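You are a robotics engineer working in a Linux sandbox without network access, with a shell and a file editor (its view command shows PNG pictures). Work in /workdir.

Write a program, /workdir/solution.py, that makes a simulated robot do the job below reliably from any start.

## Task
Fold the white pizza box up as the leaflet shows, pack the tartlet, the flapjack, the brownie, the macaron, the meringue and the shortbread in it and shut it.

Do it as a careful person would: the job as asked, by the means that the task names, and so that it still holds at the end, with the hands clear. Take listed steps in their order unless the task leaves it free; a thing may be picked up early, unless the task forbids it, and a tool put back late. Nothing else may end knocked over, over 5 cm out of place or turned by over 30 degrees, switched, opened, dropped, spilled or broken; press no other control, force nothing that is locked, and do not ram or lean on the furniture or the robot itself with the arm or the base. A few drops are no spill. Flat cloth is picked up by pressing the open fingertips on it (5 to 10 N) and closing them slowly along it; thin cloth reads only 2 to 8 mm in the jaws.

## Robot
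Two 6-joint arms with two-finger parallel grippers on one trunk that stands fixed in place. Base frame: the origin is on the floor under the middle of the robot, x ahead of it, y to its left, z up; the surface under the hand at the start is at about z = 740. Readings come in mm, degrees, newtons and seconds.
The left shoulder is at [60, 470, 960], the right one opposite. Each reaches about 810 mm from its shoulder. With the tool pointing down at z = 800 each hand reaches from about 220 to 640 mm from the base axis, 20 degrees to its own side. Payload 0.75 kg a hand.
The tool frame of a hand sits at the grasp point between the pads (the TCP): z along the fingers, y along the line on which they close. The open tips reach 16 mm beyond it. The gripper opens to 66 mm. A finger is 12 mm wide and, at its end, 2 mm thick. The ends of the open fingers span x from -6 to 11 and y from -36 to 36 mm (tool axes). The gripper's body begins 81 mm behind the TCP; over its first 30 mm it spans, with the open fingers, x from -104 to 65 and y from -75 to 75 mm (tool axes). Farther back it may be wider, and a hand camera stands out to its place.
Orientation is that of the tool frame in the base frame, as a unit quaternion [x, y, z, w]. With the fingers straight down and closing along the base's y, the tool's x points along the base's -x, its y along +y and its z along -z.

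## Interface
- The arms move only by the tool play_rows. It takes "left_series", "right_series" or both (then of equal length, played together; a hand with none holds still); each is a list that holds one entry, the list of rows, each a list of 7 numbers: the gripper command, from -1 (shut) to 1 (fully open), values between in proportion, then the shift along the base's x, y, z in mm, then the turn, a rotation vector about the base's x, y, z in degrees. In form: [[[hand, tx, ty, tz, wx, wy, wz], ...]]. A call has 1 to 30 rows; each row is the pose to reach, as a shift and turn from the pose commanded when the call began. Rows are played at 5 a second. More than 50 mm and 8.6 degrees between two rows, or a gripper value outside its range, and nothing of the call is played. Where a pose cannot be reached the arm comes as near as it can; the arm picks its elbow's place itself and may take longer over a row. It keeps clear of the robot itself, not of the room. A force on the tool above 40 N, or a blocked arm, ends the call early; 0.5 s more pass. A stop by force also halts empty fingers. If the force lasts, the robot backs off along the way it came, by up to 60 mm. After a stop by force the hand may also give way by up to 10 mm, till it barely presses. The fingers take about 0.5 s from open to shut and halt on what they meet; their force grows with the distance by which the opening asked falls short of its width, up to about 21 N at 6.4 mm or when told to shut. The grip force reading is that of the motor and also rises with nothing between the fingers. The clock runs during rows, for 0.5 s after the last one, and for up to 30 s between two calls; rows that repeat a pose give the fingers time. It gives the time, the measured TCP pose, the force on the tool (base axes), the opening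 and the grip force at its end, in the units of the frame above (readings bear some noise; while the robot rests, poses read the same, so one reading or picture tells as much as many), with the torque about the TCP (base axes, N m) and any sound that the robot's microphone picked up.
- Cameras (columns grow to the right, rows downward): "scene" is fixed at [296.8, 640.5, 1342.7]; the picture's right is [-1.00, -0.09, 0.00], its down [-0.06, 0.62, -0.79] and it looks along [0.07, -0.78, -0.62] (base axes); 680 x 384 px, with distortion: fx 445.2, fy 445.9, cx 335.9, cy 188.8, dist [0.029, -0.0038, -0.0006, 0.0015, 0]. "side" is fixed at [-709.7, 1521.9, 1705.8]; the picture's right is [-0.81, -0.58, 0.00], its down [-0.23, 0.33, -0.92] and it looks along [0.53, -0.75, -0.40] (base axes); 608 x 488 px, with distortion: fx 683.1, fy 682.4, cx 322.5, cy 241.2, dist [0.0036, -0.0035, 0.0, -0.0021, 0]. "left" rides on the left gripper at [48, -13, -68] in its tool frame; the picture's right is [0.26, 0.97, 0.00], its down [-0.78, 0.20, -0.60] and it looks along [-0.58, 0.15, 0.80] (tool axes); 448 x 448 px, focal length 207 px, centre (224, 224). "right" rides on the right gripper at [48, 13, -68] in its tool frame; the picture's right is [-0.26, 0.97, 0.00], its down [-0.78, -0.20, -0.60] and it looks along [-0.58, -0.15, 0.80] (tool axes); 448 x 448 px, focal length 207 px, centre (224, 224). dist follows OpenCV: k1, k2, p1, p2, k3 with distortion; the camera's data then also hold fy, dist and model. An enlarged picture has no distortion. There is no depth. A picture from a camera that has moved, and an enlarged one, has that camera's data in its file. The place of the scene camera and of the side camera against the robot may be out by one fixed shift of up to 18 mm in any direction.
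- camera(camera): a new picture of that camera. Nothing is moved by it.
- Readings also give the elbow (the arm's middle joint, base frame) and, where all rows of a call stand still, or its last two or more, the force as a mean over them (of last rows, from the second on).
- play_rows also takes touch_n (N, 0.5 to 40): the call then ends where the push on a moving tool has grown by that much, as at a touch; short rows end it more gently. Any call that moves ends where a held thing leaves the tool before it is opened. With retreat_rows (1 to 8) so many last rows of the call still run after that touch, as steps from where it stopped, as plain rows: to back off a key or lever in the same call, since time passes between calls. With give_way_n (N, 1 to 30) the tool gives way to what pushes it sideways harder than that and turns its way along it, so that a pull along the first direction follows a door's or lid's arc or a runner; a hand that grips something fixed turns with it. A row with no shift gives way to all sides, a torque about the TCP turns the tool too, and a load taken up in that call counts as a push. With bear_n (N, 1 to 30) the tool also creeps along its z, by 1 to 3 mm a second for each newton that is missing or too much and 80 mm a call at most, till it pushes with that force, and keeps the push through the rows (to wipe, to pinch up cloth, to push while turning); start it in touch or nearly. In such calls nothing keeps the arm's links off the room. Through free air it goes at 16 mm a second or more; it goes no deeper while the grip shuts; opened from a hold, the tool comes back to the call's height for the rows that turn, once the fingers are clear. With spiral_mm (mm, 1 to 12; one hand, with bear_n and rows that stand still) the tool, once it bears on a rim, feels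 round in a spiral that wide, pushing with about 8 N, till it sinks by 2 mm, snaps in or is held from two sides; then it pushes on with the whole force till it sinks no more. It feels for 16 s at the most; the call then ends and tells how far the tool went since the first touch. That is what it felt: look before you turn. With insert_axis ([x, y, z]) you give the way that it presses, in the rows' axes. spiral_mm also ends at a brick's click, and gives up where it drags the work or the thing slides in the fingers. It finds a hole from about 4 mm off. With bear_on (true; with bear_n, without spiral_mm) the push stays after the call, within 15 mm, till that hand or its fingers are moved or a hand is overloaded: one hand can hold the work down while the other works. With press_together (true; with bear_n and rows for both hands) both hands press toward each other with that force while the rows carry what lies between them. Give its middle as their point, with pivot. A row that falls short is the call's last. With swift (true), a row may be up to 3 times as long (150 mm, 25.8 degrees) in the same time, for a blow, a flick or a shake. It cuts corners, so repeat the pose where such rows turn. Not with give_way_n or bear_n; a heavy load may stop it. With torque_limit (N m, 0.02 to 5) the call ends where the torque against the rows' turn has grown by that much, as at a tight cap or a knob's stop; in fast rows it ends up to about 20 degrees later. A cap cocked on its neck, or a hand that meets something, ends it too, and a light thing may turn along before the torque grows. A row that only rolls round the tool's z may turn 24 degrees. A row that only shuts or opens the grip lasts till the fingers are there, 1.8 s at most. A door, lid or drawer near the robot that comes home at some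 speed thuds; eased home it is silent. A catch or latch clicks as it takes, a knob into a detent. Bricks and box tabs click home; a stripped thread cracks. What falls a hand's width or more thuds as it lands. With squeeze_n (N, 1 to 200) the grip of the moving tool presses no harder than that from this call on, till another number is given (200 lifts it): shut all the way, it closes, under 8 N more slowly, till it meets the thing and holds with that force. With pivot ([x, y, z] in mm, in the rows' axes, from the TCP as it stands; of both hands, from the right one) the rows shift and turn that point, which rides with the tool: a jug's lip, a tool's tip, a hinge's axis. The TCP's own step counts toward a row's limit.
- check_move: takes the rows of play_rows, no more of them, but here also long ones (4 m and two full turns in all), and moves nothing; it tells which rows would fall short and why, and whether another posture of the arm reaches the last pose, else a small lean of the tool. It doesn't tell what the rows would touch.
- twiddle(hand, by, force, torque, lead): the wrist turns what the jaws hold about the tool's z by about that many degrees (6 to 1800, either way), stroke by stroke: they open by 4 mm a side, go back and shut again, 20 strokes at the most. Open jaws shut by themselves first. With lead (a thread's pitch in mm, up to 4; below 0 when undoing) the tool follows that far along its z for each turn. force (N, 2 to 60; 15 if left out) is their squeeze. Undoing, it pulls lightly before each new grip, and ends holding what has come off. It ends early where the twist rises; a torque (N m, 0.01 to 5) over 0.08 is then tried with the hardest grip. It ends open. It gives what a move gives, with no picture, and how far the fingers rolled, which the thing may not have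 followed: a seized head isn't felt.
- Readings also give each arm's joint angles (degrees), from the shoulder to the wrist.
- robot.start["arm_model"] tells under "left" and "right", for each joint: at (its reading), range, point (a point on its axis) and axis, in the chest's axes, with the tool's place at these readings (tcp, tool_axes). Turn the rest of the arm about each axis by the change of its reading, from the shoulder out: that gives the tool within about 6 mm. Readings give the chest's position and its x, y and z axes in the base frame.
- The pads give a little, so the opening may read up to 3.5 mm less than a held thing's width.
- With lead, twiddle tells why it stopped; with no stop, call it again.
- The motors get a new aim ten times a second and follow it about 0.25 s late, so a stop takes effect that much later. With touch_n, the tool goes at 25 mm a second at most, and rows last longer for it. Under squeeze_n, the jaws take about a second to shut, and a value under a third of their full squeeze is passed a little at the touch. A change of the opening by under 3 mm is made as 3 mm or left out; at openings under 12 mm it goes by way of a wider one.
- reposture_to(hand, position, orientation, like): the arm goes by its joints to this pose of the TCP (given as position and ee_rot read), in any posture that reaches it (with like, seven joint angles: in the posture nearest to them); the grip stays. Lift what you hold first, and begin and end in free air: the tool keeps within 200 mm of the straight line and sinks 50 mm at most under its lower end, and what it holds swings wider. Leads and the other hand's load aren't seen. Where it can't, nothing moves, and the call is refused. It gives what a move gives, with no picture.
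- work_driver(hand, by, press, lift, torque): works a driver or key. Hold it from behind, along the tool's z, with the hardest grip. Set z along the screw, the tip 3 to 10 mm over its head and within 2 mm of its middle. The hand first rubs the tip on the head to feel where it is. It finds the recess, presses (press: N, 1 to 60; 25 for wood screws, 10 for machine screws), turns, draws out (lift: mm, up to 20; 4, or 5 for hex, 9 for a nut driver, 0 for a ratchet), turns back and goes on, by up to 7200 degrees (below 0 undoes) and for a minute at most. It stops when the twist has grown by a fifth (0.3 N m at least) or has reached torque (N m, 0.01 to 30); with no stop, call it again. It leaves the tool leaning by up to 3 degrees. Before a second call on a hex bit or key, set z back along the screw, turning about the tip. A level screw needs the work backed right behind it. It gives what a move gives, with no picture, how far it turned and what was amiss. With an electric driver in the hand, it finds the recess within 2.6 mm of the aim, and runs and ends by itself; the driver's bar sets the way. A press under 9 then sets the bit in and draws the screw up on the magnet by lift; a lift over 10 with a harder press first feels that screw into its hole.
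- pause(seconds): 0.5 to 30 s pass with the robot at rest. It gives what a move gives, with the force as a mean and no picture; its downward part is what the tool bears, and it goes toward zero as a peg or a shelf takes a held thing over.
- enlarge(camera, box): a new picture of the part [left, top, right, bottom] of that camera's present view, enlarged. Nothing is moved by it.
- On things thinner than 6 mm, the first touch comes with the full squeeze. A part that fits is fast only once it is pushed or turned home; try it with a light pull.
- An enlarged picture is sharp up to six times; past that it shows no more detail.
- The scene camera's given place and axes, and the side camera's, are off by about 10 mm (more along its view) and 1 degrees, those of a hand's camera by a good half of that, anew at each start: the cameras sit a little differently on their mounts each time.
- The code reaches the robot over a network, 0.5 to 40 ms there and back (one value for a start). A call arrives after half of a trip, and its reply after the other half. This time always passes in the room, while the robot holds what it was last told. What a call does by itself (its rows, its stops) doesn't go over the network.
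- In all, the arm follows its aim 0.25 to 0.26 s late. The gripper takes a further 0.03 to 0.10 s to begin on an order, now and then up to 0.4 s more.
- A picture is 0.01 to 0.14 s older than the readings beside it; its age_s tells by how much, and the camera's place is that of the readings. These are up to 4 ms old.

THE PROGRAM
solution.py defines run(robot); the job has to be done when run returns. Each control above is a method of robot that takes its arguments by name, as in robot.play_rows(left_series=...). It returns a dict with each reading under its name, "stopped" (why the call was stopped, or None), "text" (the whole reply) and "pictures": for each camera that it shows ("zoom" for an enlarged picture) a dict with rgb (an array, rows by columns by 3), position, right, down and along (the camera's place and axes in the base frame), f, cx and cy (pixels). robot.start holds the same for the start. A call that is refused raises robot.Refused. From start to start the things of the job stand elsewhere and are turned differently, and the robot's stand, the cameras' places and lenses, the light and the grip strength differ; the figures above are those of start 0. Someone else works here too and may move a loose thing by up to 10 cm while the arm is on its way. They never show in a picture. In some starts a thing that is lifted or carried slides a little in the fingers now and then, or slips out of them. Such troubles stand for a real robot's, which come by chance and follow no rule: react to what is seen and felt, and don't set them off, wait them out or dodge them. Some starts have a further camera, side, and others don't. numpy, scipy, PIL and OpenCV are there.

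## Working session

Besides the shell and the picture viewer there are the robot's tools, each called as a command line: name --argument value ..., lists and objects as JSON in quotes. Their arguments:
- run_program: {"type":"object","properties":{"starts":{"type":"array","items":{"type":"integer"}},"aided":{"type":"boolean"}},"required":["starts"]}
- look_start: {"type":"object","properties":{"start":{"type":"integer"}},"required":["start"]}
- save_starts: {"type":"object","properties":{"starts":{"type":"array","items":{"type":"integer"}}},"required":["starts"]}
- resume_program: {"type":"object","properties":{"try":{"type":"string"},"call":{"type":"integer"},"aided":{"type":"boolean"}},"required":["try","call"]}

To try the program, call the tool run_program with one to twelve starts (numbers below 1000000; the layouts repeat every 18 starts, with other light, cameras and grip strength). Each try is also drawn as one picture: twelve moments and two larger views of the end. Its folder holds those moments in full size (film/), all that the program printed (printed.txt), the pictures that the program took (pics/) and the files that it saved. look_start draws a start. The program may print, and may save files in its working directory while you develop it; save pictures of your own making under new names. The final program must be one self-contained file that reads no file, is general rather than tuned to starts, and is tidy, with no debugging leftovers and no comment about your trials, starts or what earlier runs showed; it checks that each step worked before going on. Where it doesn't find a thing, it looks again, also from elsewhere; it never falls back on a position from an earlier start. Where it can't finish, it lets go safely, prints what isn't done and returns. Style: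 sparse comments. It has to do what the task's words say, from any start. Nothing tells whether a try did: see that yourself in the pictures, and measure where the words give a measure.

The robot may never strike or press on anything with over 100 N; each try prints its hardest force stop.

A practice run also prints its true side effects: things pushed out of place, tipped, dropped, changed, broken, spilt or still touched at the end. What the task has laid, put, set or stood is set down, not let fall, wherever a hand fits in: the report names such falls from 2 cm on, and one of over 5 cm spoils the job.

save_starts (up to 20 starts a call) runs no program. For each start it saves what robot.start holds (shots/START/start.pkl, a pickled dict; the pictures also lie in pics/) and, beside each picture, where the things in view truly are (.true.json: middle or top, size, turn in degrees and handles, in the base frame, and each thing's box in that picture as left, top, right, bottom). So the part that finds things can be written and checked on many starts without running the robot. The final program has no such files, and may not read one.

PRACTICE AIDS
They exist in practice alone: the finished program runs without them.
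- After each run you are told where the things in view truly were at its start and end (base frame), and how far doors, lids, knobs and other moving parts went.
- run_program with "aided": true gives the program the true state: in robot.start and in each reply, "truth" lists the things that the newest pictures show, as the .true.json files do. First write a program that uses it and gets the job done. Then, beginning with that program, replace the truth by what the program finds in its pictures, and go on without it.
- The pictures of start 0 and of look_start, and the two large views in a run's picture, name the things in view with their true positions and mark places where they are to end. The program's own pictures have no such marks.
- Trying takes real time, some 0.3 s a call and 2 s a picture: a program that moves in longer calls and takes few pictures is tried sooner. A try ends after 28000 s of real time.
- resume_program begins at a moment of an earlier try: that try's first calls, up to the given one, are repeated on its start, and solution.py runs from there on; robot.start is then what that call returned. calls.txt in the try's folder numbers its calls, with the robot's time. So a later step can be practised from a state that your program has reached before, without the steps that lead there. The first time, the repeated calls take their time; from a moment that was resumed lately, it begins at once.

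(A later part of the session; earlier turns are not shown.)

```bash
cd /workdir; cat p/f_room.py p/g_bench.py
```

```text
# ---------------------------------------------------------------- the room on the table

HAND = np.array([(x, side * y, z) for x, y, z in
                 [(-8, 36, 0), (8, 36, 0), (-11, 46, -27), (11, 46, -27), (-12, 57, -54), (15, 57, -54), (0, 78, -66), (0, 78, -94),
                  (0, 78, -130), (45, 35, -68), (77, 30, -84), (77, 20, -130), (-107, 35, -106), (-107, 20, -155),
                  (-70, 70, -110), (35, 35, -230), (-35, 35, -230)] for side in (1, -1)])
KEEP_OUT = 184, 842    # the robot keeps its hands in front of or above this corner of its beam


def carried(T, points):
    """The points in each of many frames."""
    return points @ np.swapaxes(T[..., :3, :3], -1, -2) + T[..., None, :3, 3]


class Room:
    """What limits the hands and the box. Clearances are in mm, for arrays of points or poses."""

    def __init__(self, pose):
        blank, self.misread = apply(on_table(pose), EDGE_POINT), {'left': 0, 'right': 0}
        self.edge, self.end = blank[:, 0].min(), blank[:, 1].min() - 110    # the table's near edge and right end
        self.foot, self.slant, self.span = pose[0] + 150, 0, 150    # the leaflet: x at y = 0, dx / dy, its left end
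        self.tray, self.tray_size = shift(y=1000), 0

    def survey(self, views, pose):
        """Finds the leaflet's foot and the table's near edge, as straight steps in the views laid on the table."""
        corner, size, scale = np.array([BEAM, -720]), (200, 300), 3
        cells = corner + (np.indices(size).transpose(1, 2, 0) + .5) * scale
        blank = panel_at((cells - pose[:2]) @ rot(Z * pose[2])[:2, :2]) >= 0
        free = cv2.erode(np.uint8(~blank), np.ones((5, 5), np.uint8))
        rises, changes, counts = np.zeros((3, *size), np.float32)
        for view in views:
            rgb, seen = view.from_above(corner, size, scale, TABLE)
            step = 2 * np.gradient(np.log(np.float32(rgb) + 10), axis=0)
            seen = cv2.erode(np.uint8(seen), np.ones((3, 3), np.uint8)) * free
            rises += np.clip(step.min(2), -.3, .3) * seen
            changes += np.clip(abs(step).max(2), 0, .2) * seen
            counts += seen
        (x, y), best = cells.transpose(2, 0, 1), [10, .06]
        reach = apply(on_table(pose), EDGE_POINT)[:, 0]
        self.foot, self.edge = reach.max(), min(reach.min(), BEAM)
        self.misread = {view.arm.name: np.minimum(view.arm.misread(frame(down(), (250, -150, 780))), 4) for view in views}
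        for slant in np.arange(-.2, .21, .01):
            path = np.stack(np.broadcast_arrays(np.arange(size[1]), (x + slant * (y - pose[1]) - BEAM) / scale - .5), -1)
            seen = sample(counts, path)
            rise, change = (sample(total, path) / (seen + .3) for total in (rises, changes))
            score = rise.sum(1) * (x[:, 0] > pose[0] + 120)
            k = score.argmax()
            if score[k] > best[0]:
                best[0], self.foot, self.slant = score[k], x[k, 0] - slant * pose[1] - 3, slant
                self.span = y[0, np.convolve(rise[k] > .15, np.ones(9), 'same') > 7].max(initial=-150) + 30
            score = change.sum(1) / ((seen > .5).sum(1) + 30) * (x[:, 0] < pose[0] - 90)
            if abs(slant) < .07 and score.max() > best[1]:
                best[1], self.edge = score.max(), min(x[score.argmax(), 0], pose[0] - 130)

    def set_tray(self, places):
        middle, size, yaw = cv2.minAreaRect(np.float32([p[:2] for p in places]))
        self.tray, self.tray_size = on_table((*middle, yaw)), np.array(size) / 2 + 47
        self.span = min([self.span] + [y - 60 for x, y, _ in places if x + 25 > self.foot + self.slant * y])

    def from_leaflet(self, points):
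        x, y, z = np.moveaxis(points, -1, 0)
        return np.maximum(self.foot + self.slant * y + .33 * (z - TABLE) - x, y - self.span)

    def from_beam(self, points):
        return (points[..., ::2] - KEEP_OUT).max(-1)

    def from_tray(self, points):
        x, y, z = np.moveaxis(apply(inv(self.tray), points), -1, 0)
        length, width = np.broadcast_to(self.tray_size, 2)
        return np.max([abs(x) - length, abs(y) - width, 3 * (z - 26)], 0)

    def margin(self, arm, T, plain=False):
        hand = carried(T, HAND)
        from_shoulder = np.linalg.norm((hand - arm.shoulder)[..., :2], axis=-1) - 110
        from_beam = self.from_beam(hand + self.misread[arm.name])
        return np.minimum(arm.slack(T, plain), np.min([self.from_leaflet(hand), from_beam, from_shoulder], (0, -1)))

    def work_margin(self, arm, T):
        """The margin, with the fingers also off the tray, and over the table where they press."""
        tips = carried(T, HAND[:4])
        over_table = np.maximum(tips[..., 0] - self.edge + 10, 10 * (tips[..., 2] - TABLE - 10))
        return np.minimum(self.margin(arm, T), np.minimum(over_table, self.from_tray(tips) - 5).min(-1))

    def box_margin(self, boxes, angles):
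        index = np.flatnonzero(~EDGE_CREASE | (EDGE_PANEL == 0))[::14]
        points = carried(boxes, apply(shift(z=-TABLE), edge_points(stacked(angles, (0, 0, 0)), index)))
        beam = np.maximum(self.from_beam(points) + 9, 3 * (BEAM_HEIGHTS[0] - points[..., 2]))
        free = np.min([self.from_leaflet(points), self.from_tray(points), beam, points[..., 1] - self.end], (0, -1))
        return np.minimum(free, boxes[..., 0, 3] - self.edge - 35)

    def vantage(self, arm, target, distance, lean=(0, 0), roll=0, aim=18, floor=TABLE + 70):
        """The free pose nearest to the wish from which the camera sees the target, aim degrees off the tool's axis.
        The lean is toward the shoulder and across."""
        bearing, best = heading(target - arm.shoulder), np.inf
        for more, across, farther in np.ndindex(9, 5, 4):
            more, across = 8 * (more - 4), 12 * (across - 2)
            R = rot(Z * bearing) @ rot((lean[1] + across, -lean[0] - more, 0)) @ down(-roll)
            sight = (distance + 50 * farther) * np.array([-sin(aim), 0, cos(aim)])
            T = frame(R, target - R @ (arm.mount[:3, 3] + sight))
            short = max(0, 25 - self.margin(arm, T, True)) + max(0, floor - carried(T, HAND)[:, 2].min())
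            cost = 3 * short + np.hypot(more, across) + 9 * farther + 4 * max(0, lean[0] + more - 36)
            if cost < best:
                best, pose = cost, T
        return shift(*ray(bearing) * min(0, arm.slack(pose) - 15)) @ pose


# ---------------------------------------------------------------- the bench: both arms and the box

PARKED = {'left': frame(down(), (300, 330, 1030)), 'right': frame(down(), (310, -480, 1050))}
SEARCH = [frame(rot(-Y * lean) @ down(yaw), (x, y, 1050)) for x, y, yaw, lean in
          [(330, -220, 0, 0), (330, -350, 60, 0), (350, -150, -30, 15), (330, -300, 0, 20)]]
TRAY_VIEWS = [(440, 180, 0), (460, 130, -60), (380, 220, 40), (540, 200, -30), (360, 100, -90), (480, 300, 0)]
ENOUGH, PLENTY = 6, 26    # mm of margin to go on working, and to aim for in placing the box


class Hand:
    """An arm that is moved in the box's frame."""

    def __init__(self, bench, name):
        self.bench, self.arm = bench, Arm(bench.link, name)

    @property
    def pose(self):
        return inv(self.bench.box) @ self.arm.pose

    @property
    def goal(self):
        return inv(self.bench.box) @ self.arm.goal

    def tip(self, finger):
        return apply(self.pose, Y * finger * self.arm.width / 2)

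    def roll(self, T):
        return abs(self.arm.roll(self.bench.box @ T))

    def play(self, poses, openings=None, push=(0, 0, 0), **options):
        box = self.bench.box
        return self.arm.play([box @ T for T in poses], openings, np.asarray(push) @ box[:3, :3].T, **options)

    def go(self, T, opening=None, push=(0, 0, 0), **options):
        box = self.bench.box
        return self.arm.go(box @ T, opening, push=box[:3, :3] @ push, **options)

    def clear(self, height=70):
        """Straight up, till all of the hand is that high over the table."""
        short = TABLE + height - apply(self.arm.goal, HAND)[:, 2].min()
        if short > 5:
            self.arm.rise(short, step=25)

    def headroom(self, T):
        """How high the hand has to be on its way to the pose to pass over the box."""
        points = edge_points(stacked(self.bench.angles, (0, 0, 0)), slice(None))
        way = np.linspace(apply(self.goal, -50 * Z), apply(T, -50 * Z), 12)
        near = np.linalg.norm((points - way[:, None])[..., :2], axis=-1).min(0) < 130
        return max(70, points[near, 2].max(initial=0) - TABLE + 18)

    def fly(self, T, opening=None):
        """To the pose, or to above it if it is low."""
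        height = self.headroom(T)
        self.clear(height)
        self.arm.fly(self.bench.box @ shift(z=max(0, height - apply(T, HAND)[:, 2].min())) @ T, opening)

    def visit(self, T, opening=None):
        self.fly(T, opening)
        if gap(self.goal, T)[0] > 5:
            self.go(T)

    def view(self, target, distance, roll=0, aim=18):
        """Goes to where the camera sees a point of the base frame."""
        self.fly(inv(self.bench.box) @ self.bench.room.vantage(self.arm, np.asarray(target), distance, roll=roll, aim=aim), 66)

    def press(self, T, force, opening=0):
        self.fly(T, opening)
        self.land(shift(z=9) @ T, tries=1)
        self.go(T, push=-.6 * force * Z, hold=1)
        self.go(T, push=-np.clip(1.6 * force - self.arm.force[2], .6 * force, 1.2 * force) * Z, hold=1)

    def land(self, T, opening=None, tries=2):
        self.go(T, opening, step=18)
        self.arm.settle(tries)

    def park(self):
        if gap(self.arm.goal, PARKED[self.arm.name])[0] > 20:
            self.fly(inv(self.bench.box) @ PARKED[self.arm.name])

    def back_off(self, opening=None):
        """After a stop: lets go, and leaves along the fingers and upward."""
        for _ in range(3):
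            try:
                self.arm.grip(self.arm.opening if opening is None else opening, 3)
                self.arm.go(shift(z=25) @ self.arm.goal @ shift(z=-25), step=12)
                self.clear()
                return self.arm.resync()
            except (Blocked, self.bench.link.robot.Refused):
                pass


class Bench:
    def __init__(self, robot):
        self.link = Link(robot)
        self.right, self.left = Hand(self, 'right'), Hand(self, 'left')
        self.angles, self.doubts = dict.fromkeys(NAMES[1:], 0), {}
        self.pastries, self.packed = {}, {}    # x, y and yaw: in the base frame, and in the box's
        self.pose, self.pose_doubt, self.room = np.array([400, -200, 180]), (6, 2), None
        self.seen_at = None

    @property
    def box(self):
        return on_table(self.pose)

    def other(self, hand):
        return self.left if hand is self.right else self.right

    def pause(self, seconds):
        self.link('pause', seconds=seconds)

    def find_box(self):
        arm = self.right.arm
        for T in [None] + SEARCH:
            if T is None:
                view = View(arm, self.link.robot.start['pictures']['right'])
            else:
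                arm.fly(T)
                view = arm.look()
            sighting = rough_sighting(view, None, 15)
            if sighting and (T is not None or self.room is None):
                self.pose = fit_errors([arm], [sighting], sighting.pose)[0]
                self.room = Room(self.pose)
                return
        raise Failed('the flat box was not found')

    def calibrate(self):
        """Measures each arm's errors from many views of the flat blank; begins anew if the blank was moved."""
        arms = [self.right.arm, self.left.arm]
        for _ in range(4):
            for arm in arms:
                arm.calibrate(np.zeros(18))
            self.left.park()
            self.find_box()
            sightings = []
            for hand, other, vantages in ((self.right, self.left, VANTAGES['right'][:-1]),
                                          (self.left, self.right, VANTAGES['left']),
                                          (self.right, self.left, VANTAGES['right'][-1:])):
                other.park()
                for k, (point, distance, lean, roll) in enumerate(vantages):
                    try:
                        hand.arm.fly(self.room.vantage(hand.arm, apply(self.box, (*point, 0)), distance, lean, roll),
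                                     36 if k % 2 else 66)
                    except Blocked:
                        hand.back_off()
                    sighting = rough_sighting(hand.arm.look(), self.pose, 15 if k < 3 else 6)
                    if sighting:
                        sightings.append(sighting)
                        self.pose, misfit = fit_errors(arms, sightings, self.pose)
                        if misfit.max() > 25:
                            break
                if not sightings or misfit.max() > 25:
                    break
            else:
                if min(sum(s.view.arm is arm for s in sightings) for arm in arms) > 4 and np.median(misfit) < 6:
                    return self.room.survey([s.view for s in sightings], self.pose)
        raise Failed('the arms could not be calibrated')

    def find_pastries(self, names):
        self.right.park()
        found = {}
        for x, y, roll in TRAY_VIEWS:
            self.left.view((x, y, TABLE), 360, roll, 12)
            view = self.left.arm.look()
            for name in names:
                place = None if name in found else find_pastry(view, name, (460, 180), 260)
                if place is not None:
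                    found[name] = place
            if len(found) == len(names):
                break
        for name, place in found.items():
            self.note(name, place)
        if len(found) < len(names):
            raise Failed('not found: ' + ', '.join(set(names) - set(found)))

    def note(self, name, place, packed=True):
        own = np.r_[apply(inv(self.box), (*place[:2], 0))[:2], place[2] - self.pose[2]]
        self.pastries[name] = np.array(place)
        self.packed.pop(name, None)
        if packed and abs(own[:2]).max() < 80:
            self.packed[name] = own

    def places(self):
        packed = {name: np.r_[apply(self.box, (*own[:2], 0))[:2], own[2] + self.pose[2]] for name, own in self.packed.items()}
        return {**self.pastries, **packed}

    def check_packed(self):
        """Looks into the box, and for what isn't seen there, round it."""
        missing = list(self.packed)
        for target, within in ((self.pose, 20), ((*self.room.tray[:2, 3], 0), 220)):
            self.left.view((*target[:2], TABLE), 300, aim=12)
            view = self.left.arm.look()
            for name in list(missing):
                place = find_pastry(view, name, self.places()[name] if target is self.pose else target, within)
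                if place is not None:
                    self.note(name, place)
                    missing.remove(name)
            if not missing:
                return

    def let_go(self):
        for hand in (self.left, self.right):
            hand.back_off(max(hand.arm.width + 8, 20))
        for hand in (self.left, self.right):
            try:
                hand.park()
            except Blocked:
                hand.back_off()

    def expect(self, name, angle, doubt):
        self.angles[name], self.doubts[name], self.seen_at = angle, doubt, None

    def settle(self, angles):
        """For creases that the box's own shape now fixes."""
        self.angles.update(angles)
        self.doubts = {name: doubt for name, doubt in self.doubts.items() if name not in angles}

    def glance(self, hand, otherwise=None, enough=.66):
        """Measures the box's pose and creases from where the hand is; tells whether it could.
        otherwise: the angles that are likely if the last move went wrong."""
        view, best = hand.arm.look(), None
        wide = {name: max(doubt, 8) for name, doubt in self.doubts.items()}
        for doubts, pose_doubt in ((self.doubts, self.pose_doubt), (wide, self.pose_doubt), (self.doubts, (42, 7))):
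            for change in [{}] + [otherwise] * bool(otherwise):
                sighting = Sighting(view, self.pose, {**self.angles, **change}, doubts, pose_doubt)
                if best is None or sighting.score() > best.score() + 4:
                    best = sighting
            if best.agreement() > .84:
                break
        if best.agreement() > enough:
            self.pose, self.angles, self.pose_doubt, self.seen_at = best.pose, best.angles, (6, 2), hand.arm.goal
            self.doubts = {name: np.clip(best.doubt[name], 1, doubt) for name, doubt in self.doubts.items()}
        return best.agreement() > enough

    def sight(self, hand, otherwise=None):
        """Like glance, but looks from elsewhere if the box isn't seen."""
        if self.glance(hand, otherwise):
            return
        self.other(hand).park()
        for roll, enough in ((0, .66), (70, .62), (-70, .58), (20, .52)):
            hand.view(self.box[:3, 3], 330, roll)
            if self.glance(hand, otherwise, enough):
                return
        raise Failed('the box was lost from sight')

    def ready(self, hand, lookout, needs, wishes=()):
        """Places the box so that the hands can take the poses needed, and sees it from the lookout."""
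        seen, useless = self.seen_at is hand.arm.goal and gap(hand.pose, lookout)[0] < 35, []
        for _ in range(5):
            before, grip = self.pose, self.place(needs, wishes, useless)
            if grip is None and seen:
                return
            self.other(hand).park()
            hand.visit(lookout, 65)
            self.sight(hand)
            seen = True
            if grip is not None and np.linalg.norm(self.pose - before) < 6:
                useless.append(grip)

    def margin(self, needs, boxes):
        return np.min([self.room.work_margin(hand.arm, boxes @ T) for hand, T in needs], 0)

    def grips(self):
        """Poses in which the right hand can move the box: pinching a side wall, or, without turning, pressing on the base."""
        walls = [tip_pose((x, y, 30), down(-90)) for name, x in (('near wall', 103), ('far wall', -103))
                 if self.angles[name] > 78 for y in (0, -55, 55) if y <= 0 or self.angles['back'] < 20]
        presses = [] if self.packed else [tip_pose((x, -10, CARD), down(-90)) for x in (0, -35, 35)]
        return [T for T in walls + presses if self.margin([(self.right, T)], self.box) > 0]

    def place(self, needs, wishes, useless):
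        """Moves the box if it is needed and helps; then gives the grip that it used."""
        now = min(self.margin(needs, self.box), self.room.box_margin(self.box, self.angles) + 5)
        grips = [T for T in self.grips() if all(gap(T, other)[0] > 1 for other in useless)]
        if now > ENOUGH or not grips:
            return None
        poses = np.stack(np.meshgrid(np.arange(240, 570, 10), np.arange(-420, 10, 10),
                                     np.r_[self.pose[2], np.arange(150, 206, 6)], indexing='ij'), -1).reshape(-1, 3)
        boxes = np.array([on_table(pose) for pose in poses])
        turn = abs(poses[:, 2] - self.pose[2])
        held = np.array([np.minimum(self.margin([(self.right, T)], boxes), 20) - (200 * (turn > 0) + 10) * (T[2, 3] < 10)
                         for T in grips])
        margin = np.min([self.margin(needs, boxes), self.room.box_margin(boxes, self.angles), held.max(0) + 20], 0)
        score = np.minimum(margin, PLENTY) - .02 * np.linalg.norm(poses[:, :2] - self.pose[:2], axis=1) - .08 * turn
        if wishes:
            score += .25 * np.clip(self.margin(wishes, boxes), -100, PLENTY)
        for k in np.argsort(-score)[:300]:
            way = np.array([on_table(self.pose + t * (poses[k] - self.pose)) for t in (0, .25, .5, .75, 1)])
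            free = self.room.box_margin(way, self.angles)
            if margin[k] > now + 6 and free.min() > min(free[0], free[-1], 5) - 4:
                self.move_box(grips[held[:, k].argmax()], poses[k])
                return grips[held[:, k].argmax()]
        return None

    def move_box(self, grip, target):
        hand, pressing = self.right, grip[2, 3] < 10
        self.left.park()
        hand.fly(shift(z=90) @ grip, 64 if pressing else 36)
        if self.seen_at is None or self.pose_doubt[0] > 6:
            self.sight(hand)
            hand.fly(shift(z=90) @ grip, 64 if pressing else 36)
        way = target - self.pose
        n = int(max(np.linalg.norm(way[:2]) / 12, abs(way[2]) / 2)) + 1
        path = [on_table(self.pose + min(k / n, 1) * way) @ grip for k in range(1, n + 2)]
        try:
            if pressing:
                hand.go(shift(z=8) @ grip, step=18)
                hand.go(grip, push=-14 * Z, hold=1)
                hand.arm.play(path, push=np.r_[6 * way[:2] / np.linalg.norm(way[:2]), -14])
                hand.arm.rise(8, hold=1)
            else:
                hand.land(grip, tries=1)
                hand.arm.grip(0, 4)
                hand.arm.play(path)
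                hand.arm.grip(30, 3)
        except Blocked:
            hand.back_off(36)
        self.pose, self.pose_doubt, self.seen_at = target, (20, 4), None
        hand.clear()
```

```bash
cd /workdir; cat p/h_fold.py p/j_lid.py
```

```text
# ---------------------------------------------------------------- side walls, wings and the lid's flap

# place along the crease, which way round the hand is, its lean and its greatest tilt
GRIPS = {'near wall': (0, 1, 0, 48), 'far wall': (-20, -1, 0, 48), 'near wing': (0, 1, 0, 48),
         'far wing': (0, -1, -15, 48), 'flap': (0, -1, 0, 38)}
# the angle to be reached and the least that will do, the first overbend and the greatest
BENDS = {'wall': (88, 83, 158, 164), 'wing': (96, 92, 168, 180), 'flap': (77.5, 74.5, 128, 150)}
SET = .585    # the part of a bend that the card keeps
ROLL = 38     # the tilt of the hand that a crease needs


def on_flap(angle, radius):
    """The point of a flap's outer face, across its crease and up."""
    return radius * ray(angle) + CARD / 2 * (ray(angle - 90) + (0, 1))


class Flap:
    """Folds a panel up with one hand: one fingertip holds the card down behind the crease, the other works the panel.
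    A stance is that fingertip's x (outward from the crease), the hand's tilt and opening, and its push down and inward."""

    def __init__(self, bench, name):
        self.bench, self.hand, self.name = bench, bench.right, name
        along, self.flip, self.lean, self.roll = GRIPS[name]
        _, point, way, outline = PANELS[name]
        self.frame = frame(rot(Z * way), (*point, 0)) @ shift(y=along)
        self.length = ((np.array(outline) - point) @ ray(way)).max()
        self.level = self.skew = self.extra = 0
        self.felt_at = None
        self.anchor = -12 if self.length > 44 else -15
        self.lookout = self.pose(-85 - 13 * self.flip, 0, 65, 150)
        self.needs = [(self.hand, T) for T in (self.pose(self.anchor, -4, 65), self.pose(self.anchor, ROLL, 45),
                                               self.pose(-40, ROLL, 25), self.lookout)]

    def pose(self, x, tilt, opening, z=CARD):
        lean = self.lean * np.clip((tilt - 13) / 15, 0, 1)
        z += self.level + 2.2 * max(0, sin(tilt)) + 5.1 * abs(sin(lean)) * cos(tilt)
        R = rot(-Y * (tilt + self.skew)) @ rot(X * lean) @ down(-90 * self.flip)
        return self.frame @ tip_pose((x, 0, z), R, -self.flip * opening / 2)

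    def on_outer_tip(self, x, opening):
        return self.pose(x, -np.degrees(CARD / opening) - 2, opening, CARD + .035 * opening)

    def tip(self, side):
        return apply(inv(self.frame), self.hand.tip(side * self.flip))

    def play(self, stances, shut=False, **options):
        path = []
        for stance in np.array(stances, float):
            n = int(max(1, *np.ceil(abs(stance - self.stance)[:3] / (8, 6, 8))))
            path += list(np.linspace(self.stance, stance, n + 1)[1:])
            self.stance = stance
        self.hand.play([self.pose(*s[:3]) for s in path], [0 if shut else s[2] for s in path],
                       [self.frame[:3, :3] @ (-s[4], 0, -s[3]) for s in path], finger=-self.flip, **options)

    def press(self, stances, force, inward=0, **options):
        self.play([(*s, force + self.extra, inward) for s in stances], **options)
        self.extra = np.clip(self.extra + .6 * (force - self.hand.arm.force[2]), -6, 14)

    def feel(self):
        """Finds the table's height and slope for this hand by touching it with each fingertip."""
        opening = min(65.5, self.length - self.anchor + 6)
        flat = -np.degrees(CARD / opening)
        self.level, self.skew, self.extra = 0, 0, 3
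        self.hand.land(self.pose(self.anchor, flat - 2, opening, 8), opening)
        self.hand.go(self.on_outer_tip(self.anchor, opening), push=-10 * Z, finger=self.flip)
        self.outer_z, self.stance = self.tip(1)[2], np.array([self.anchor, flat - 2, opening, 0, 0])
        self.play([(self.anchor, flat + 2, opening, 12, 0)])
        self.inner_z = self.tip(-1)[2]
        self.level, self.felt_at = self.inner_z - CARD, self.bench.pose
        self.skew = np.degrees((self.outer_z - self.level) / opening)

    def bite(self):
        """Takes the panel by its cut edge and rolls the hand up."""
        hand, flat, x = self.hand, self.bench.angles[self.name] < 6, self.anchor
        if self.felt_at is None or np.linalg.norm(self.felt_at - self.bench.pose) > 45:
            self.feel()
            hand.arm.rise(6, squeeze_n=200)
        span = self.length - x
        wide, tilt = min(65.5, span + 6), -np.degrees(CARD / span)
        start = self.on_outer_tip(x + span + 5 - wide, wide)
        hand.go(shift(z=6) @ start, wide, step=18, hold=1)
        hand.arm.settle(1, 1.5)
        hand.play([start] * 2 + [self.on_outer_tip(x - d, span) for d in (1, 3, 4)], [wide] * 2 + [span] * 3,
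                  np.array([(0, 0, -7)] * 2 + [(-3, 0, -7)] * 3) @ self.frame[:3, :3].T, finger=self.flip)
        x, force, inward = self.tip(-1)[0], 21 if flat else 17, 7 if flat else 5
        self.stance = np.array([x, tilt - 2, span, 8, 2])
        tilt += -.15 if flat else 1.5
        for _ in range(3):
            self.press([(x, tilt, span)], force - 3, 2)
            outer, inner = self.tip(1)[2] - self.outer_z, self.tip(-1)[2] - self.inner_z
            if not flat or inner < .3 and outer < .25 and abs(hand.arm.force[2] - force + 3) < 5:
                break
            tilt -= np.degrees((outer - inner) / span) + .1 * np.sign(outer - inner) * (max(outer, inner) > .25)
        self.press([(x, tilt, span)] * 4, force - 3, inward / 2, shut=True, squeeze_n=12)
        rolls = ([-2, -1], [0, 1.5, 3], [5, 7, 9], [11, 13, 15], [17, 19, 21], [23, 25])
        roll = self.roll
        while roll > ROLL and self.bench.margin([(hand, self.pose(x, roll, 20))], self.bench.box) < 0:
            roll -= 2
        for tilts in rolls if flat else np.linspace(2, roll, 12).reshape(4, 3):
            width, x, tilt = hand.arm.width, self.tip(-1)[0], self.stance[1]
            if width < (span - 10 if flat else .8):
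                break
            self.stance[[0, 2]] = x, width
            self.press([(x - (.6 if flat else 1) * (k + 1) / len(tilts), a,
                         max(width - 14 * (cos(tilt + 4) - cos(a + 4)), min(width, 2.6))) for k, a in enumerate(tilts)],
                       *((force, inward) if width > 8 else (8, 0)), shut=True)
        else:
            self.bench.pause(2)
        self.let_go()

    def let_go(self):
        x, tilt, width = self.tip(-1)[0], self.stance[1], self.hand.arm.width
        rest, self.stance = self.anchor if width > 20 else -3, np.array([x, tilt, width, 10, 0])
        self.play([(x, tilt, width + 4, 6, 0), (x, tilt, width + 6, 5, 0), (x, .8 * tilt, max(width + 6, 52), 5, 0),
                   ((x + rest) / 2, tilt / 3, 64, 6, 0), (rest, 0, 64, 6, 0), (rest, 0, 64, 6, -2)], squeeze_n=200)
        self.hand.arm.rise(8)

    def overbend(self, top):
        """Bends the standing panel on toward the top angle and holds it there; gives the angle that it aimed at."""
        hand, rest = self.hand, self.bench.angles[self.name]
        x, stances = max(self.length * cos(rest) - 53, -self.length - 12), []
        for angle in np.linspace(rest, top, 12):
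            reaches = [on_flap(angle, radius) - (x, 4) for radius in np.arange(self.length - 8, 12, -1)]
            reach = next((d for d in reaches if heading(d) < ROLL and np.linalg.norm(d) > 14), None)
            if reach is not None:
                stances.append((x, heading(reach), min(65, np.linalg.norm(reach))))
                reached = angle
        hand.go(self.pose(x, 15, 65, self.length), 65)
        hand.land(self.pose(x, 15, 65, 8), tries=1)
        self.stance, self.extra = np.array([x, 15, 65, 0, 0]), 2
        self.press([(x, 15, 65)] * 2, 23)
        for k in range(0, len(stances), 4):
            self.press(stances[k:k + 4], 23)
        self.bench.pause(4)
        x = self.tip(-1)[0]
        self.press([(x, *s[1:]) for s in stances[:1:-1]] + [(x, 20, 65)], 12)
        hand.go(self.pose(x, 20, 65, 10), hold=1)
        hand.go(self.pose(x, 15, 65, self.length + 25), step=18)
        return reached

    def fold(self, wishes=()):
        bench, name, overbends = self.bench, self.name, 0
        target, least, top, greatest = BENDS[name.split()[-1]]
        for _ in range(20):
            if bench.angles[name] > least - 3 * (overbends > 2) and bench.doubts[name] < 3:
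                return
            bench.ready(self.hand, self.lookout, self.needs, wishes)
            angle, reached = bench.angles[name], 0
            try:
                if angle < 45:
                    self.bite()
                    bench.expect(name, *((8, 8) if angle < 6 else (angle / 2 + 35, 20)))
                elif angle < least:
                    reached, overbends = self.overbend(top), overbends + 1
                    bench.expect(name, max(angle, SET * reached - 4), 7)
                    for ear in NAMES:
                        if PANELS[ear][0] == name:
                            bench.expect(ear, min(bench.angles[ear], -5), 8)
            except Blocked:
                self.hand.back_off(66)
                bench.expect(name, max(angle, 45), 20)
            bench.pose_doubt = (10, 3)
            self.hand.go(self.lookout, 65)
            bench.sight(self.hand)
            if reached == top:
                top = min(top + np.clip((target - bench.angles[name]) / SET, 0, 7), greatest)
        raise Failed(f'the {name} would not stay folded')


# ---------------------------------------------------------------- the ears

class Ear:
    """Folds an ear in: one fingertip holds the card down while the other sweeps round the ear's crease.
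    Points are taken from that crease, x outward across the box and y outward along it."""

    def __init__(self, bench, name):
        self.bench, self.hand, self.name = bench, bench.right, name
        self.signs = np.sign(PANELS[name][1])
        self.flip = 1
        if self.hand.roll(self.pose(np.array([-33, -27]), np.array([-22, 36]))) > 90:
            self.flip = -1

    def pose(self, anchor, tip, z=0, lean=0):
        span = np.linalg.norm(tip - anchor)
        tilt = min(7, np.degrees(5 / span)) if lean else np.interp(span, (9, 30), (3, 7))
        R = (rot(Z * heading((tip - anchor) * self.signs)) @ rot(-Y * tilt) @ rot(-X * lean * self.signs.prod())
             @ down(-90 * self.flip))
        return tip_pose((*(anchor + (101.5, 103.2)) * self.signs, CARD + z + 5 * sin(lean)), R, -self.flip * span / 2)

    def path(self):
        """The next stroke: the anchor, the other fingertip's points, the hand's lean and the angle that it leaves."""
        rest = self.bench.angles[self.name]
        if rest < 58:
            anchor, first, last, leaves = (np.array([-36, 5]), np.interp(rest, (-40, -8), (8, 25)), 84, 38) if rest < 20 else \
                (np.array([-33, -27]), np.interp(rest, (20, 40), (60, 72)), 130, 70)
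            ways = ray(np.linspace(first, last, 13)).T
            spans = np.clip(np.hypot(ways @ anchor, 10) - ways @ anchor, 11, 65)
            return anchor, anchor + spans[:, None] * ways, 0, leaves
        points = [12 * ray(rest + 90) + 9 * ray(rest)]
        anchor = np.array([-28, max(-56, points[0][1] - np.sqrt(65 ** 2 - (points[0][0] + 28) ** 2))])
        for angle in np.linspace(rest, 152, 14):
            point = np.interp(angle, (rest, 120), (14, 28)) * ray(angle + 90)
            points.append(point + ray(angle) * (CARD / 2 + 8 * abs(sin(angle - heading(point - anchor)))))
        return anchor, np.array(points), 10, max(84, rest + 3)

    @property
    def needs(self):
        anchor, points, lean, _ = self.path()
        return [(self.hand, self.pose(anchor, point, z, lean)) for point, z in
                ((points[0], 0), (points[4], 0), (points[8], 0), (points[-1], 0), (points[0], 70))]

    def stroke(self):
        anchor, points, lean, leaves = self.path()
        hand, poses = self.hand, [self.pose(anchor, point, 0, lean) for point in points]
        spans = np.linalg.norm(points - anchor, axis=1)
        hand.fly(poses[0], spans[0])
        hand.land(shift(z=8) @ poses[0], tries=1)
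        hand.play(poses[:1] * 2 + poses + poses[-1:], np.r_[spans[0], spans[0], spans, spans[-1]], -20 * Z, finger=-self.flip)
        self.bench.pause(4)
        back = [*range(len(poses) - 2, 2, -1), 0 if lean else 2]
        hand.play([poses[k] for k in back], spans[back], -10 * Z, finger=-self.flip)
        hand.arm.rise(8)
        return leaves

    def fold(self, wishes):
        bench = self.bench
        lookout = self.pose(np.array([-33, -27]), np.array([-22, 36]), 120)
        for _ in range(8):
            if bench.angles[self.name] > 81 and bench.doubts[self.name] < 4:
                return
            bench.ready(self.hand, lookout, self.needs, wishes)
            try:
                bench.expect(self.name, self.stroke(), 14)
            except Blocked:
                self.hand.back_off(60)
                bench.expect(self.name, 50, 25)
            self.hand.visit(lookout, 65)
            bench.sight(self.hand)
        raise Failed(f'the {self.name} would not stay folded')


# ---------------------------------------------------------------- the lid

HOLD = tip_pose((10, -30, CARD + 2), rot(Y * 8) @ rot(X * 24) @ down(-105))
FROM_FRONT = rot(Y * 10) @ rot(X * 40) @ down(90)
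ON_WALL, BEFORE_WALL = tip_pose((0, -103, 53), FROM_FRONT), tip_pose((0, -150, 95), FROM_FRONT)
BEFORE_LID = tip_pose((0, -175, 165), FROM_FRONT)
OVER_WALL = tip_pose((0, -170, 150), rot(X * 15) @ down(90))


def on_lid(panel, y, z, **angles):
    return apply(panel_frames(angles)[panel], (0, y, z))


def behind(back, lid, off=4, y=None):
    """The pose in which shut fingers push on the lid's outside: the nearer to its crease, the more that is bent."""
    point = on_lid('lid', y or np.interp(lid, (14, 35, 62), (335, 290, 215)), -off, back=back, lid=lid)
    return tip_pose(np.maximum(point, (0, -np.inf, 6)), rot(-X * np.interp(back + lid, (50, 110, 150), (46, 20, 10))) @ down(-90))


class Lid:
    """The right hand works the back wall and the lid, while the left holds the box or tucks the flap in."""

    def __init__(self, bench):
        self.bench, self.hand, self.helper = bench, bench.right, bench.left
        self.raise_needs = [(self.helper, HOLD)] + [(self.hand, T) for T in (
            self.by_flap(0), self.by_flap(56), behind(0, 0, y=400), behind(45, 10), behind(90, 30))]
        self.shut_needs = [(self.helper, T) for T in (ON_WALL, BEFORE_WALL, BEFORE_LID)] + [(self.hand, T) for T in (
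            behind(35, 10, 60), behind(88, 14), behind(90, 62), behind(90, 90))]

    def by_flap(self, back, y=377):
        flap = self.bench.angles['flap'] or 77
        return tip_pose(on_lid('flap', y, CARD / 2, back=back, flap=flap), rot(X * min(back + flap - 90, 50)) @ down(180))

    def push(self, *stations):
        """Moves the pushing fingers through pairs of angles of the back wall and the lid."""
        path = []
        for station in np.array(stations, float):
            n = int(max(1, *np.ceil(abs(station - self.station) / (4.5, 2.5))))
            path += list(np.linspace(self.station, station, n + 1)[1:])
            self.station = station
        self.hand.play([behind(*station) for station in path + path[-1:]])

    def lift_by_flap(self):
        hand = self.hand
        hand.visit(self.by_flap(0, 440), 30)
        hand.land(self.by_flap(0))
        hand.arm.grip(0, 6, 10)
        if hand.arm.width > 1:
            hand.play([self.by_flap(back) for back in np.linspace(3, 56, 18)])
            self.bench.pause(6)
            hand.play([self.by_flap(back) for back in np.linspace(54, 36, 5)])
        hand.arm.grip(60, 3)
        hand.arm.go(hand.arm.goal @ shift(z=-60), step=15)

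    def push_upright(self):
        back = max(0, self.bench.angles['back'] - 10)
        self.hand.visit(behind(0, 0, y=400), 0)
        self.hand.go(behind(back, 0), step=15)
        self.station = np.array([back, 0])
        self.push((back + 5, 8), (90, 12), (90, 30))
        self.bench.pause(8)
        self.push((90, 14), (30, 8))
        self.hand.go(behind(30, 8, 70))

    def raise_up(self, wishes):
        bench = self.bench
        for _ in range(6):
            back = bench.angles['back']
            if back > 24:
                return
            lookout = self.by_flap(0, 440) if back < 4.5 else tip_pose((0, 330, 200), down(-90))
            bench.ready(self.hand, shift(z=60) @ lookout, self.raise_needs, wishes)
            try:
                self.helper.press(HOLD, 22)
                if back < 4.5:
                    self.lift_by_flap()
                    bench.expect('back', 11, 5)
                    bench.expect('lid', 1, 3)
                    self.hand.visit(tip_pose((0, 330, 200), down(-90)), 65)
                    bench.glance(self.hand)
                if bench.angles['back'] > 4.5 and bench.seen_at is not None:
                    self.push_upright()
                    bench.expect('back', 38, 8)
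                    bench.expect('lid', 11, 6)
                self.helper.arm.rise(10)
            except Blocked:
                self.hand.back_off(60)
                self.helper.back_off()
                bench.expect('back', 20, 12)
                bench.expect('lid', 5, 6)
            self.hand.park()
            self.helper.visit(OVER_WALL, 65)
            bench.sight(self.helper)
        raise Failed('the lid would not stay up')

    @property
    def angle(self):
        return self.bench.angles['back'] + self.bench.angles['lid'] - 90

    def lower(self):
        back, lid = self.bench.angles['back'] - 3, self.bench.angles['lid']
        self.helper.press(ON_WALL, 14)
        self.hand.visit(behind(back, lid, 60), 0)
        self.hand.go(behind(back, lid), step=12)
        self.station = np.array([back, lid])
        self.push((88, max(14, lid + 3)), (90, max(62, lid + 3)))
        self.helper.go(shift(y=-6, z=12) @ ON_WALL, hold=1)
        self.helper.go(BEFORE_WALL)
        self.helper.go(BEFORE_LID, 65)
        self.bench.expect('lid', self.station[1] - 2.5, 5)

    def bring_to(self, angle):
        for _ in range(4):
            self.push(self.station + (0, np.clip(angle - self.bench.angles['lid'], -14, 14)))
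            self.bench.expect('back', 90, 1)
            self.bench.expect('lid', angle, 5)
            self.bench.glance(self.helper, enough=.55)
            if abs(angle - self.angle) < 3:
                return
        raise Blocked('the lid does not follow')

    def on_flap(self, lid, flap):
        angles = {'back': self.bench.angles['back'], 'lid': lid + 90 - self.bench.angles['back'], 'flap': flap}
        radius = min(28, on_lid('lid', 357.4, 0, **angles)[2] - 63)
        return tip_pose(on_lid('flap', 357.4 + radius, 0, **angles) - (0, 3.9, 3.3), FROM_FRONT)

    def tuck(self):
        """Holds the flap upright and follows it down into the box."""
        lid, rest = self.angle, self.bench.angles['flap']
        self.helper.go(BEFORE_WALL, 0)
        self.helper.land(self.on_flap(lid, rest - 18), tries=1)
        self.helper.play([self.on_flap(lid, flap) for flap in np.linspace(rest - 14, 180 - lid, 9)], push=3 * Y)
        angles = np.linspace(lid, 81.5, int((81.5 - lid) / 4) + 2)
        for angle in angles[1:]:
            self.push(self.station + (0, angles[1] - lid))
            self.helper.go(self.on_flap(angle, 181 - angle), push=3 * Y, step=6, hold=1)
        self.helper.go(shift(y=-15, z=3) @ self.helper.goal, step=8)
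        self.helper.go(BEFORE_WALL)

    def press_home(self, seconds):
        for force in (4, 8, 12):
            self.hand.go(behind(90, 90, 2), push=-force * Z, step=4, hold=1)
        self.bench.pause(seconds)
        self.hand.go(behind(90, 78, 8), step=3)
        self.hand.go(behind(90, 90, 110))

    def shut(self):
        bench = self.bench
        home = {'back': 90, 'lid': 89, 'flap': 91}
        sprung = {'back': 50, 'lid': 42, 'flap': bench.angles['flap']}
        for attempt in range(5):
            bench.ready(self.helper, OVER_WALL, self.shut_needs)
            try:
                if self.angle > 78:
                    self.hand.visit(behind(90, self.angle, 12), 0)
                else:
                    self.lower()
                    self.bring_to(71)
                    self.tuck()
                self.press_home(12 if attempt == 0 else 30)
                likely, otherwise = home, sprung
            except Blocked:
                self.helper.back_off()
                self.hand.back_off()
                likely, otherwise = sprung, home
            for name, angle in likely.items():
                bench.expect(name, angle, 3 if name == 'flap' else 7)
            self.hand.park()
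            self.helper.visit(OVER_WALL, 65)
            bench.sight(self.helper, otherwise)
            if self.angle > 86:
                return
        raise Failed('the lid would not stay shut')
```

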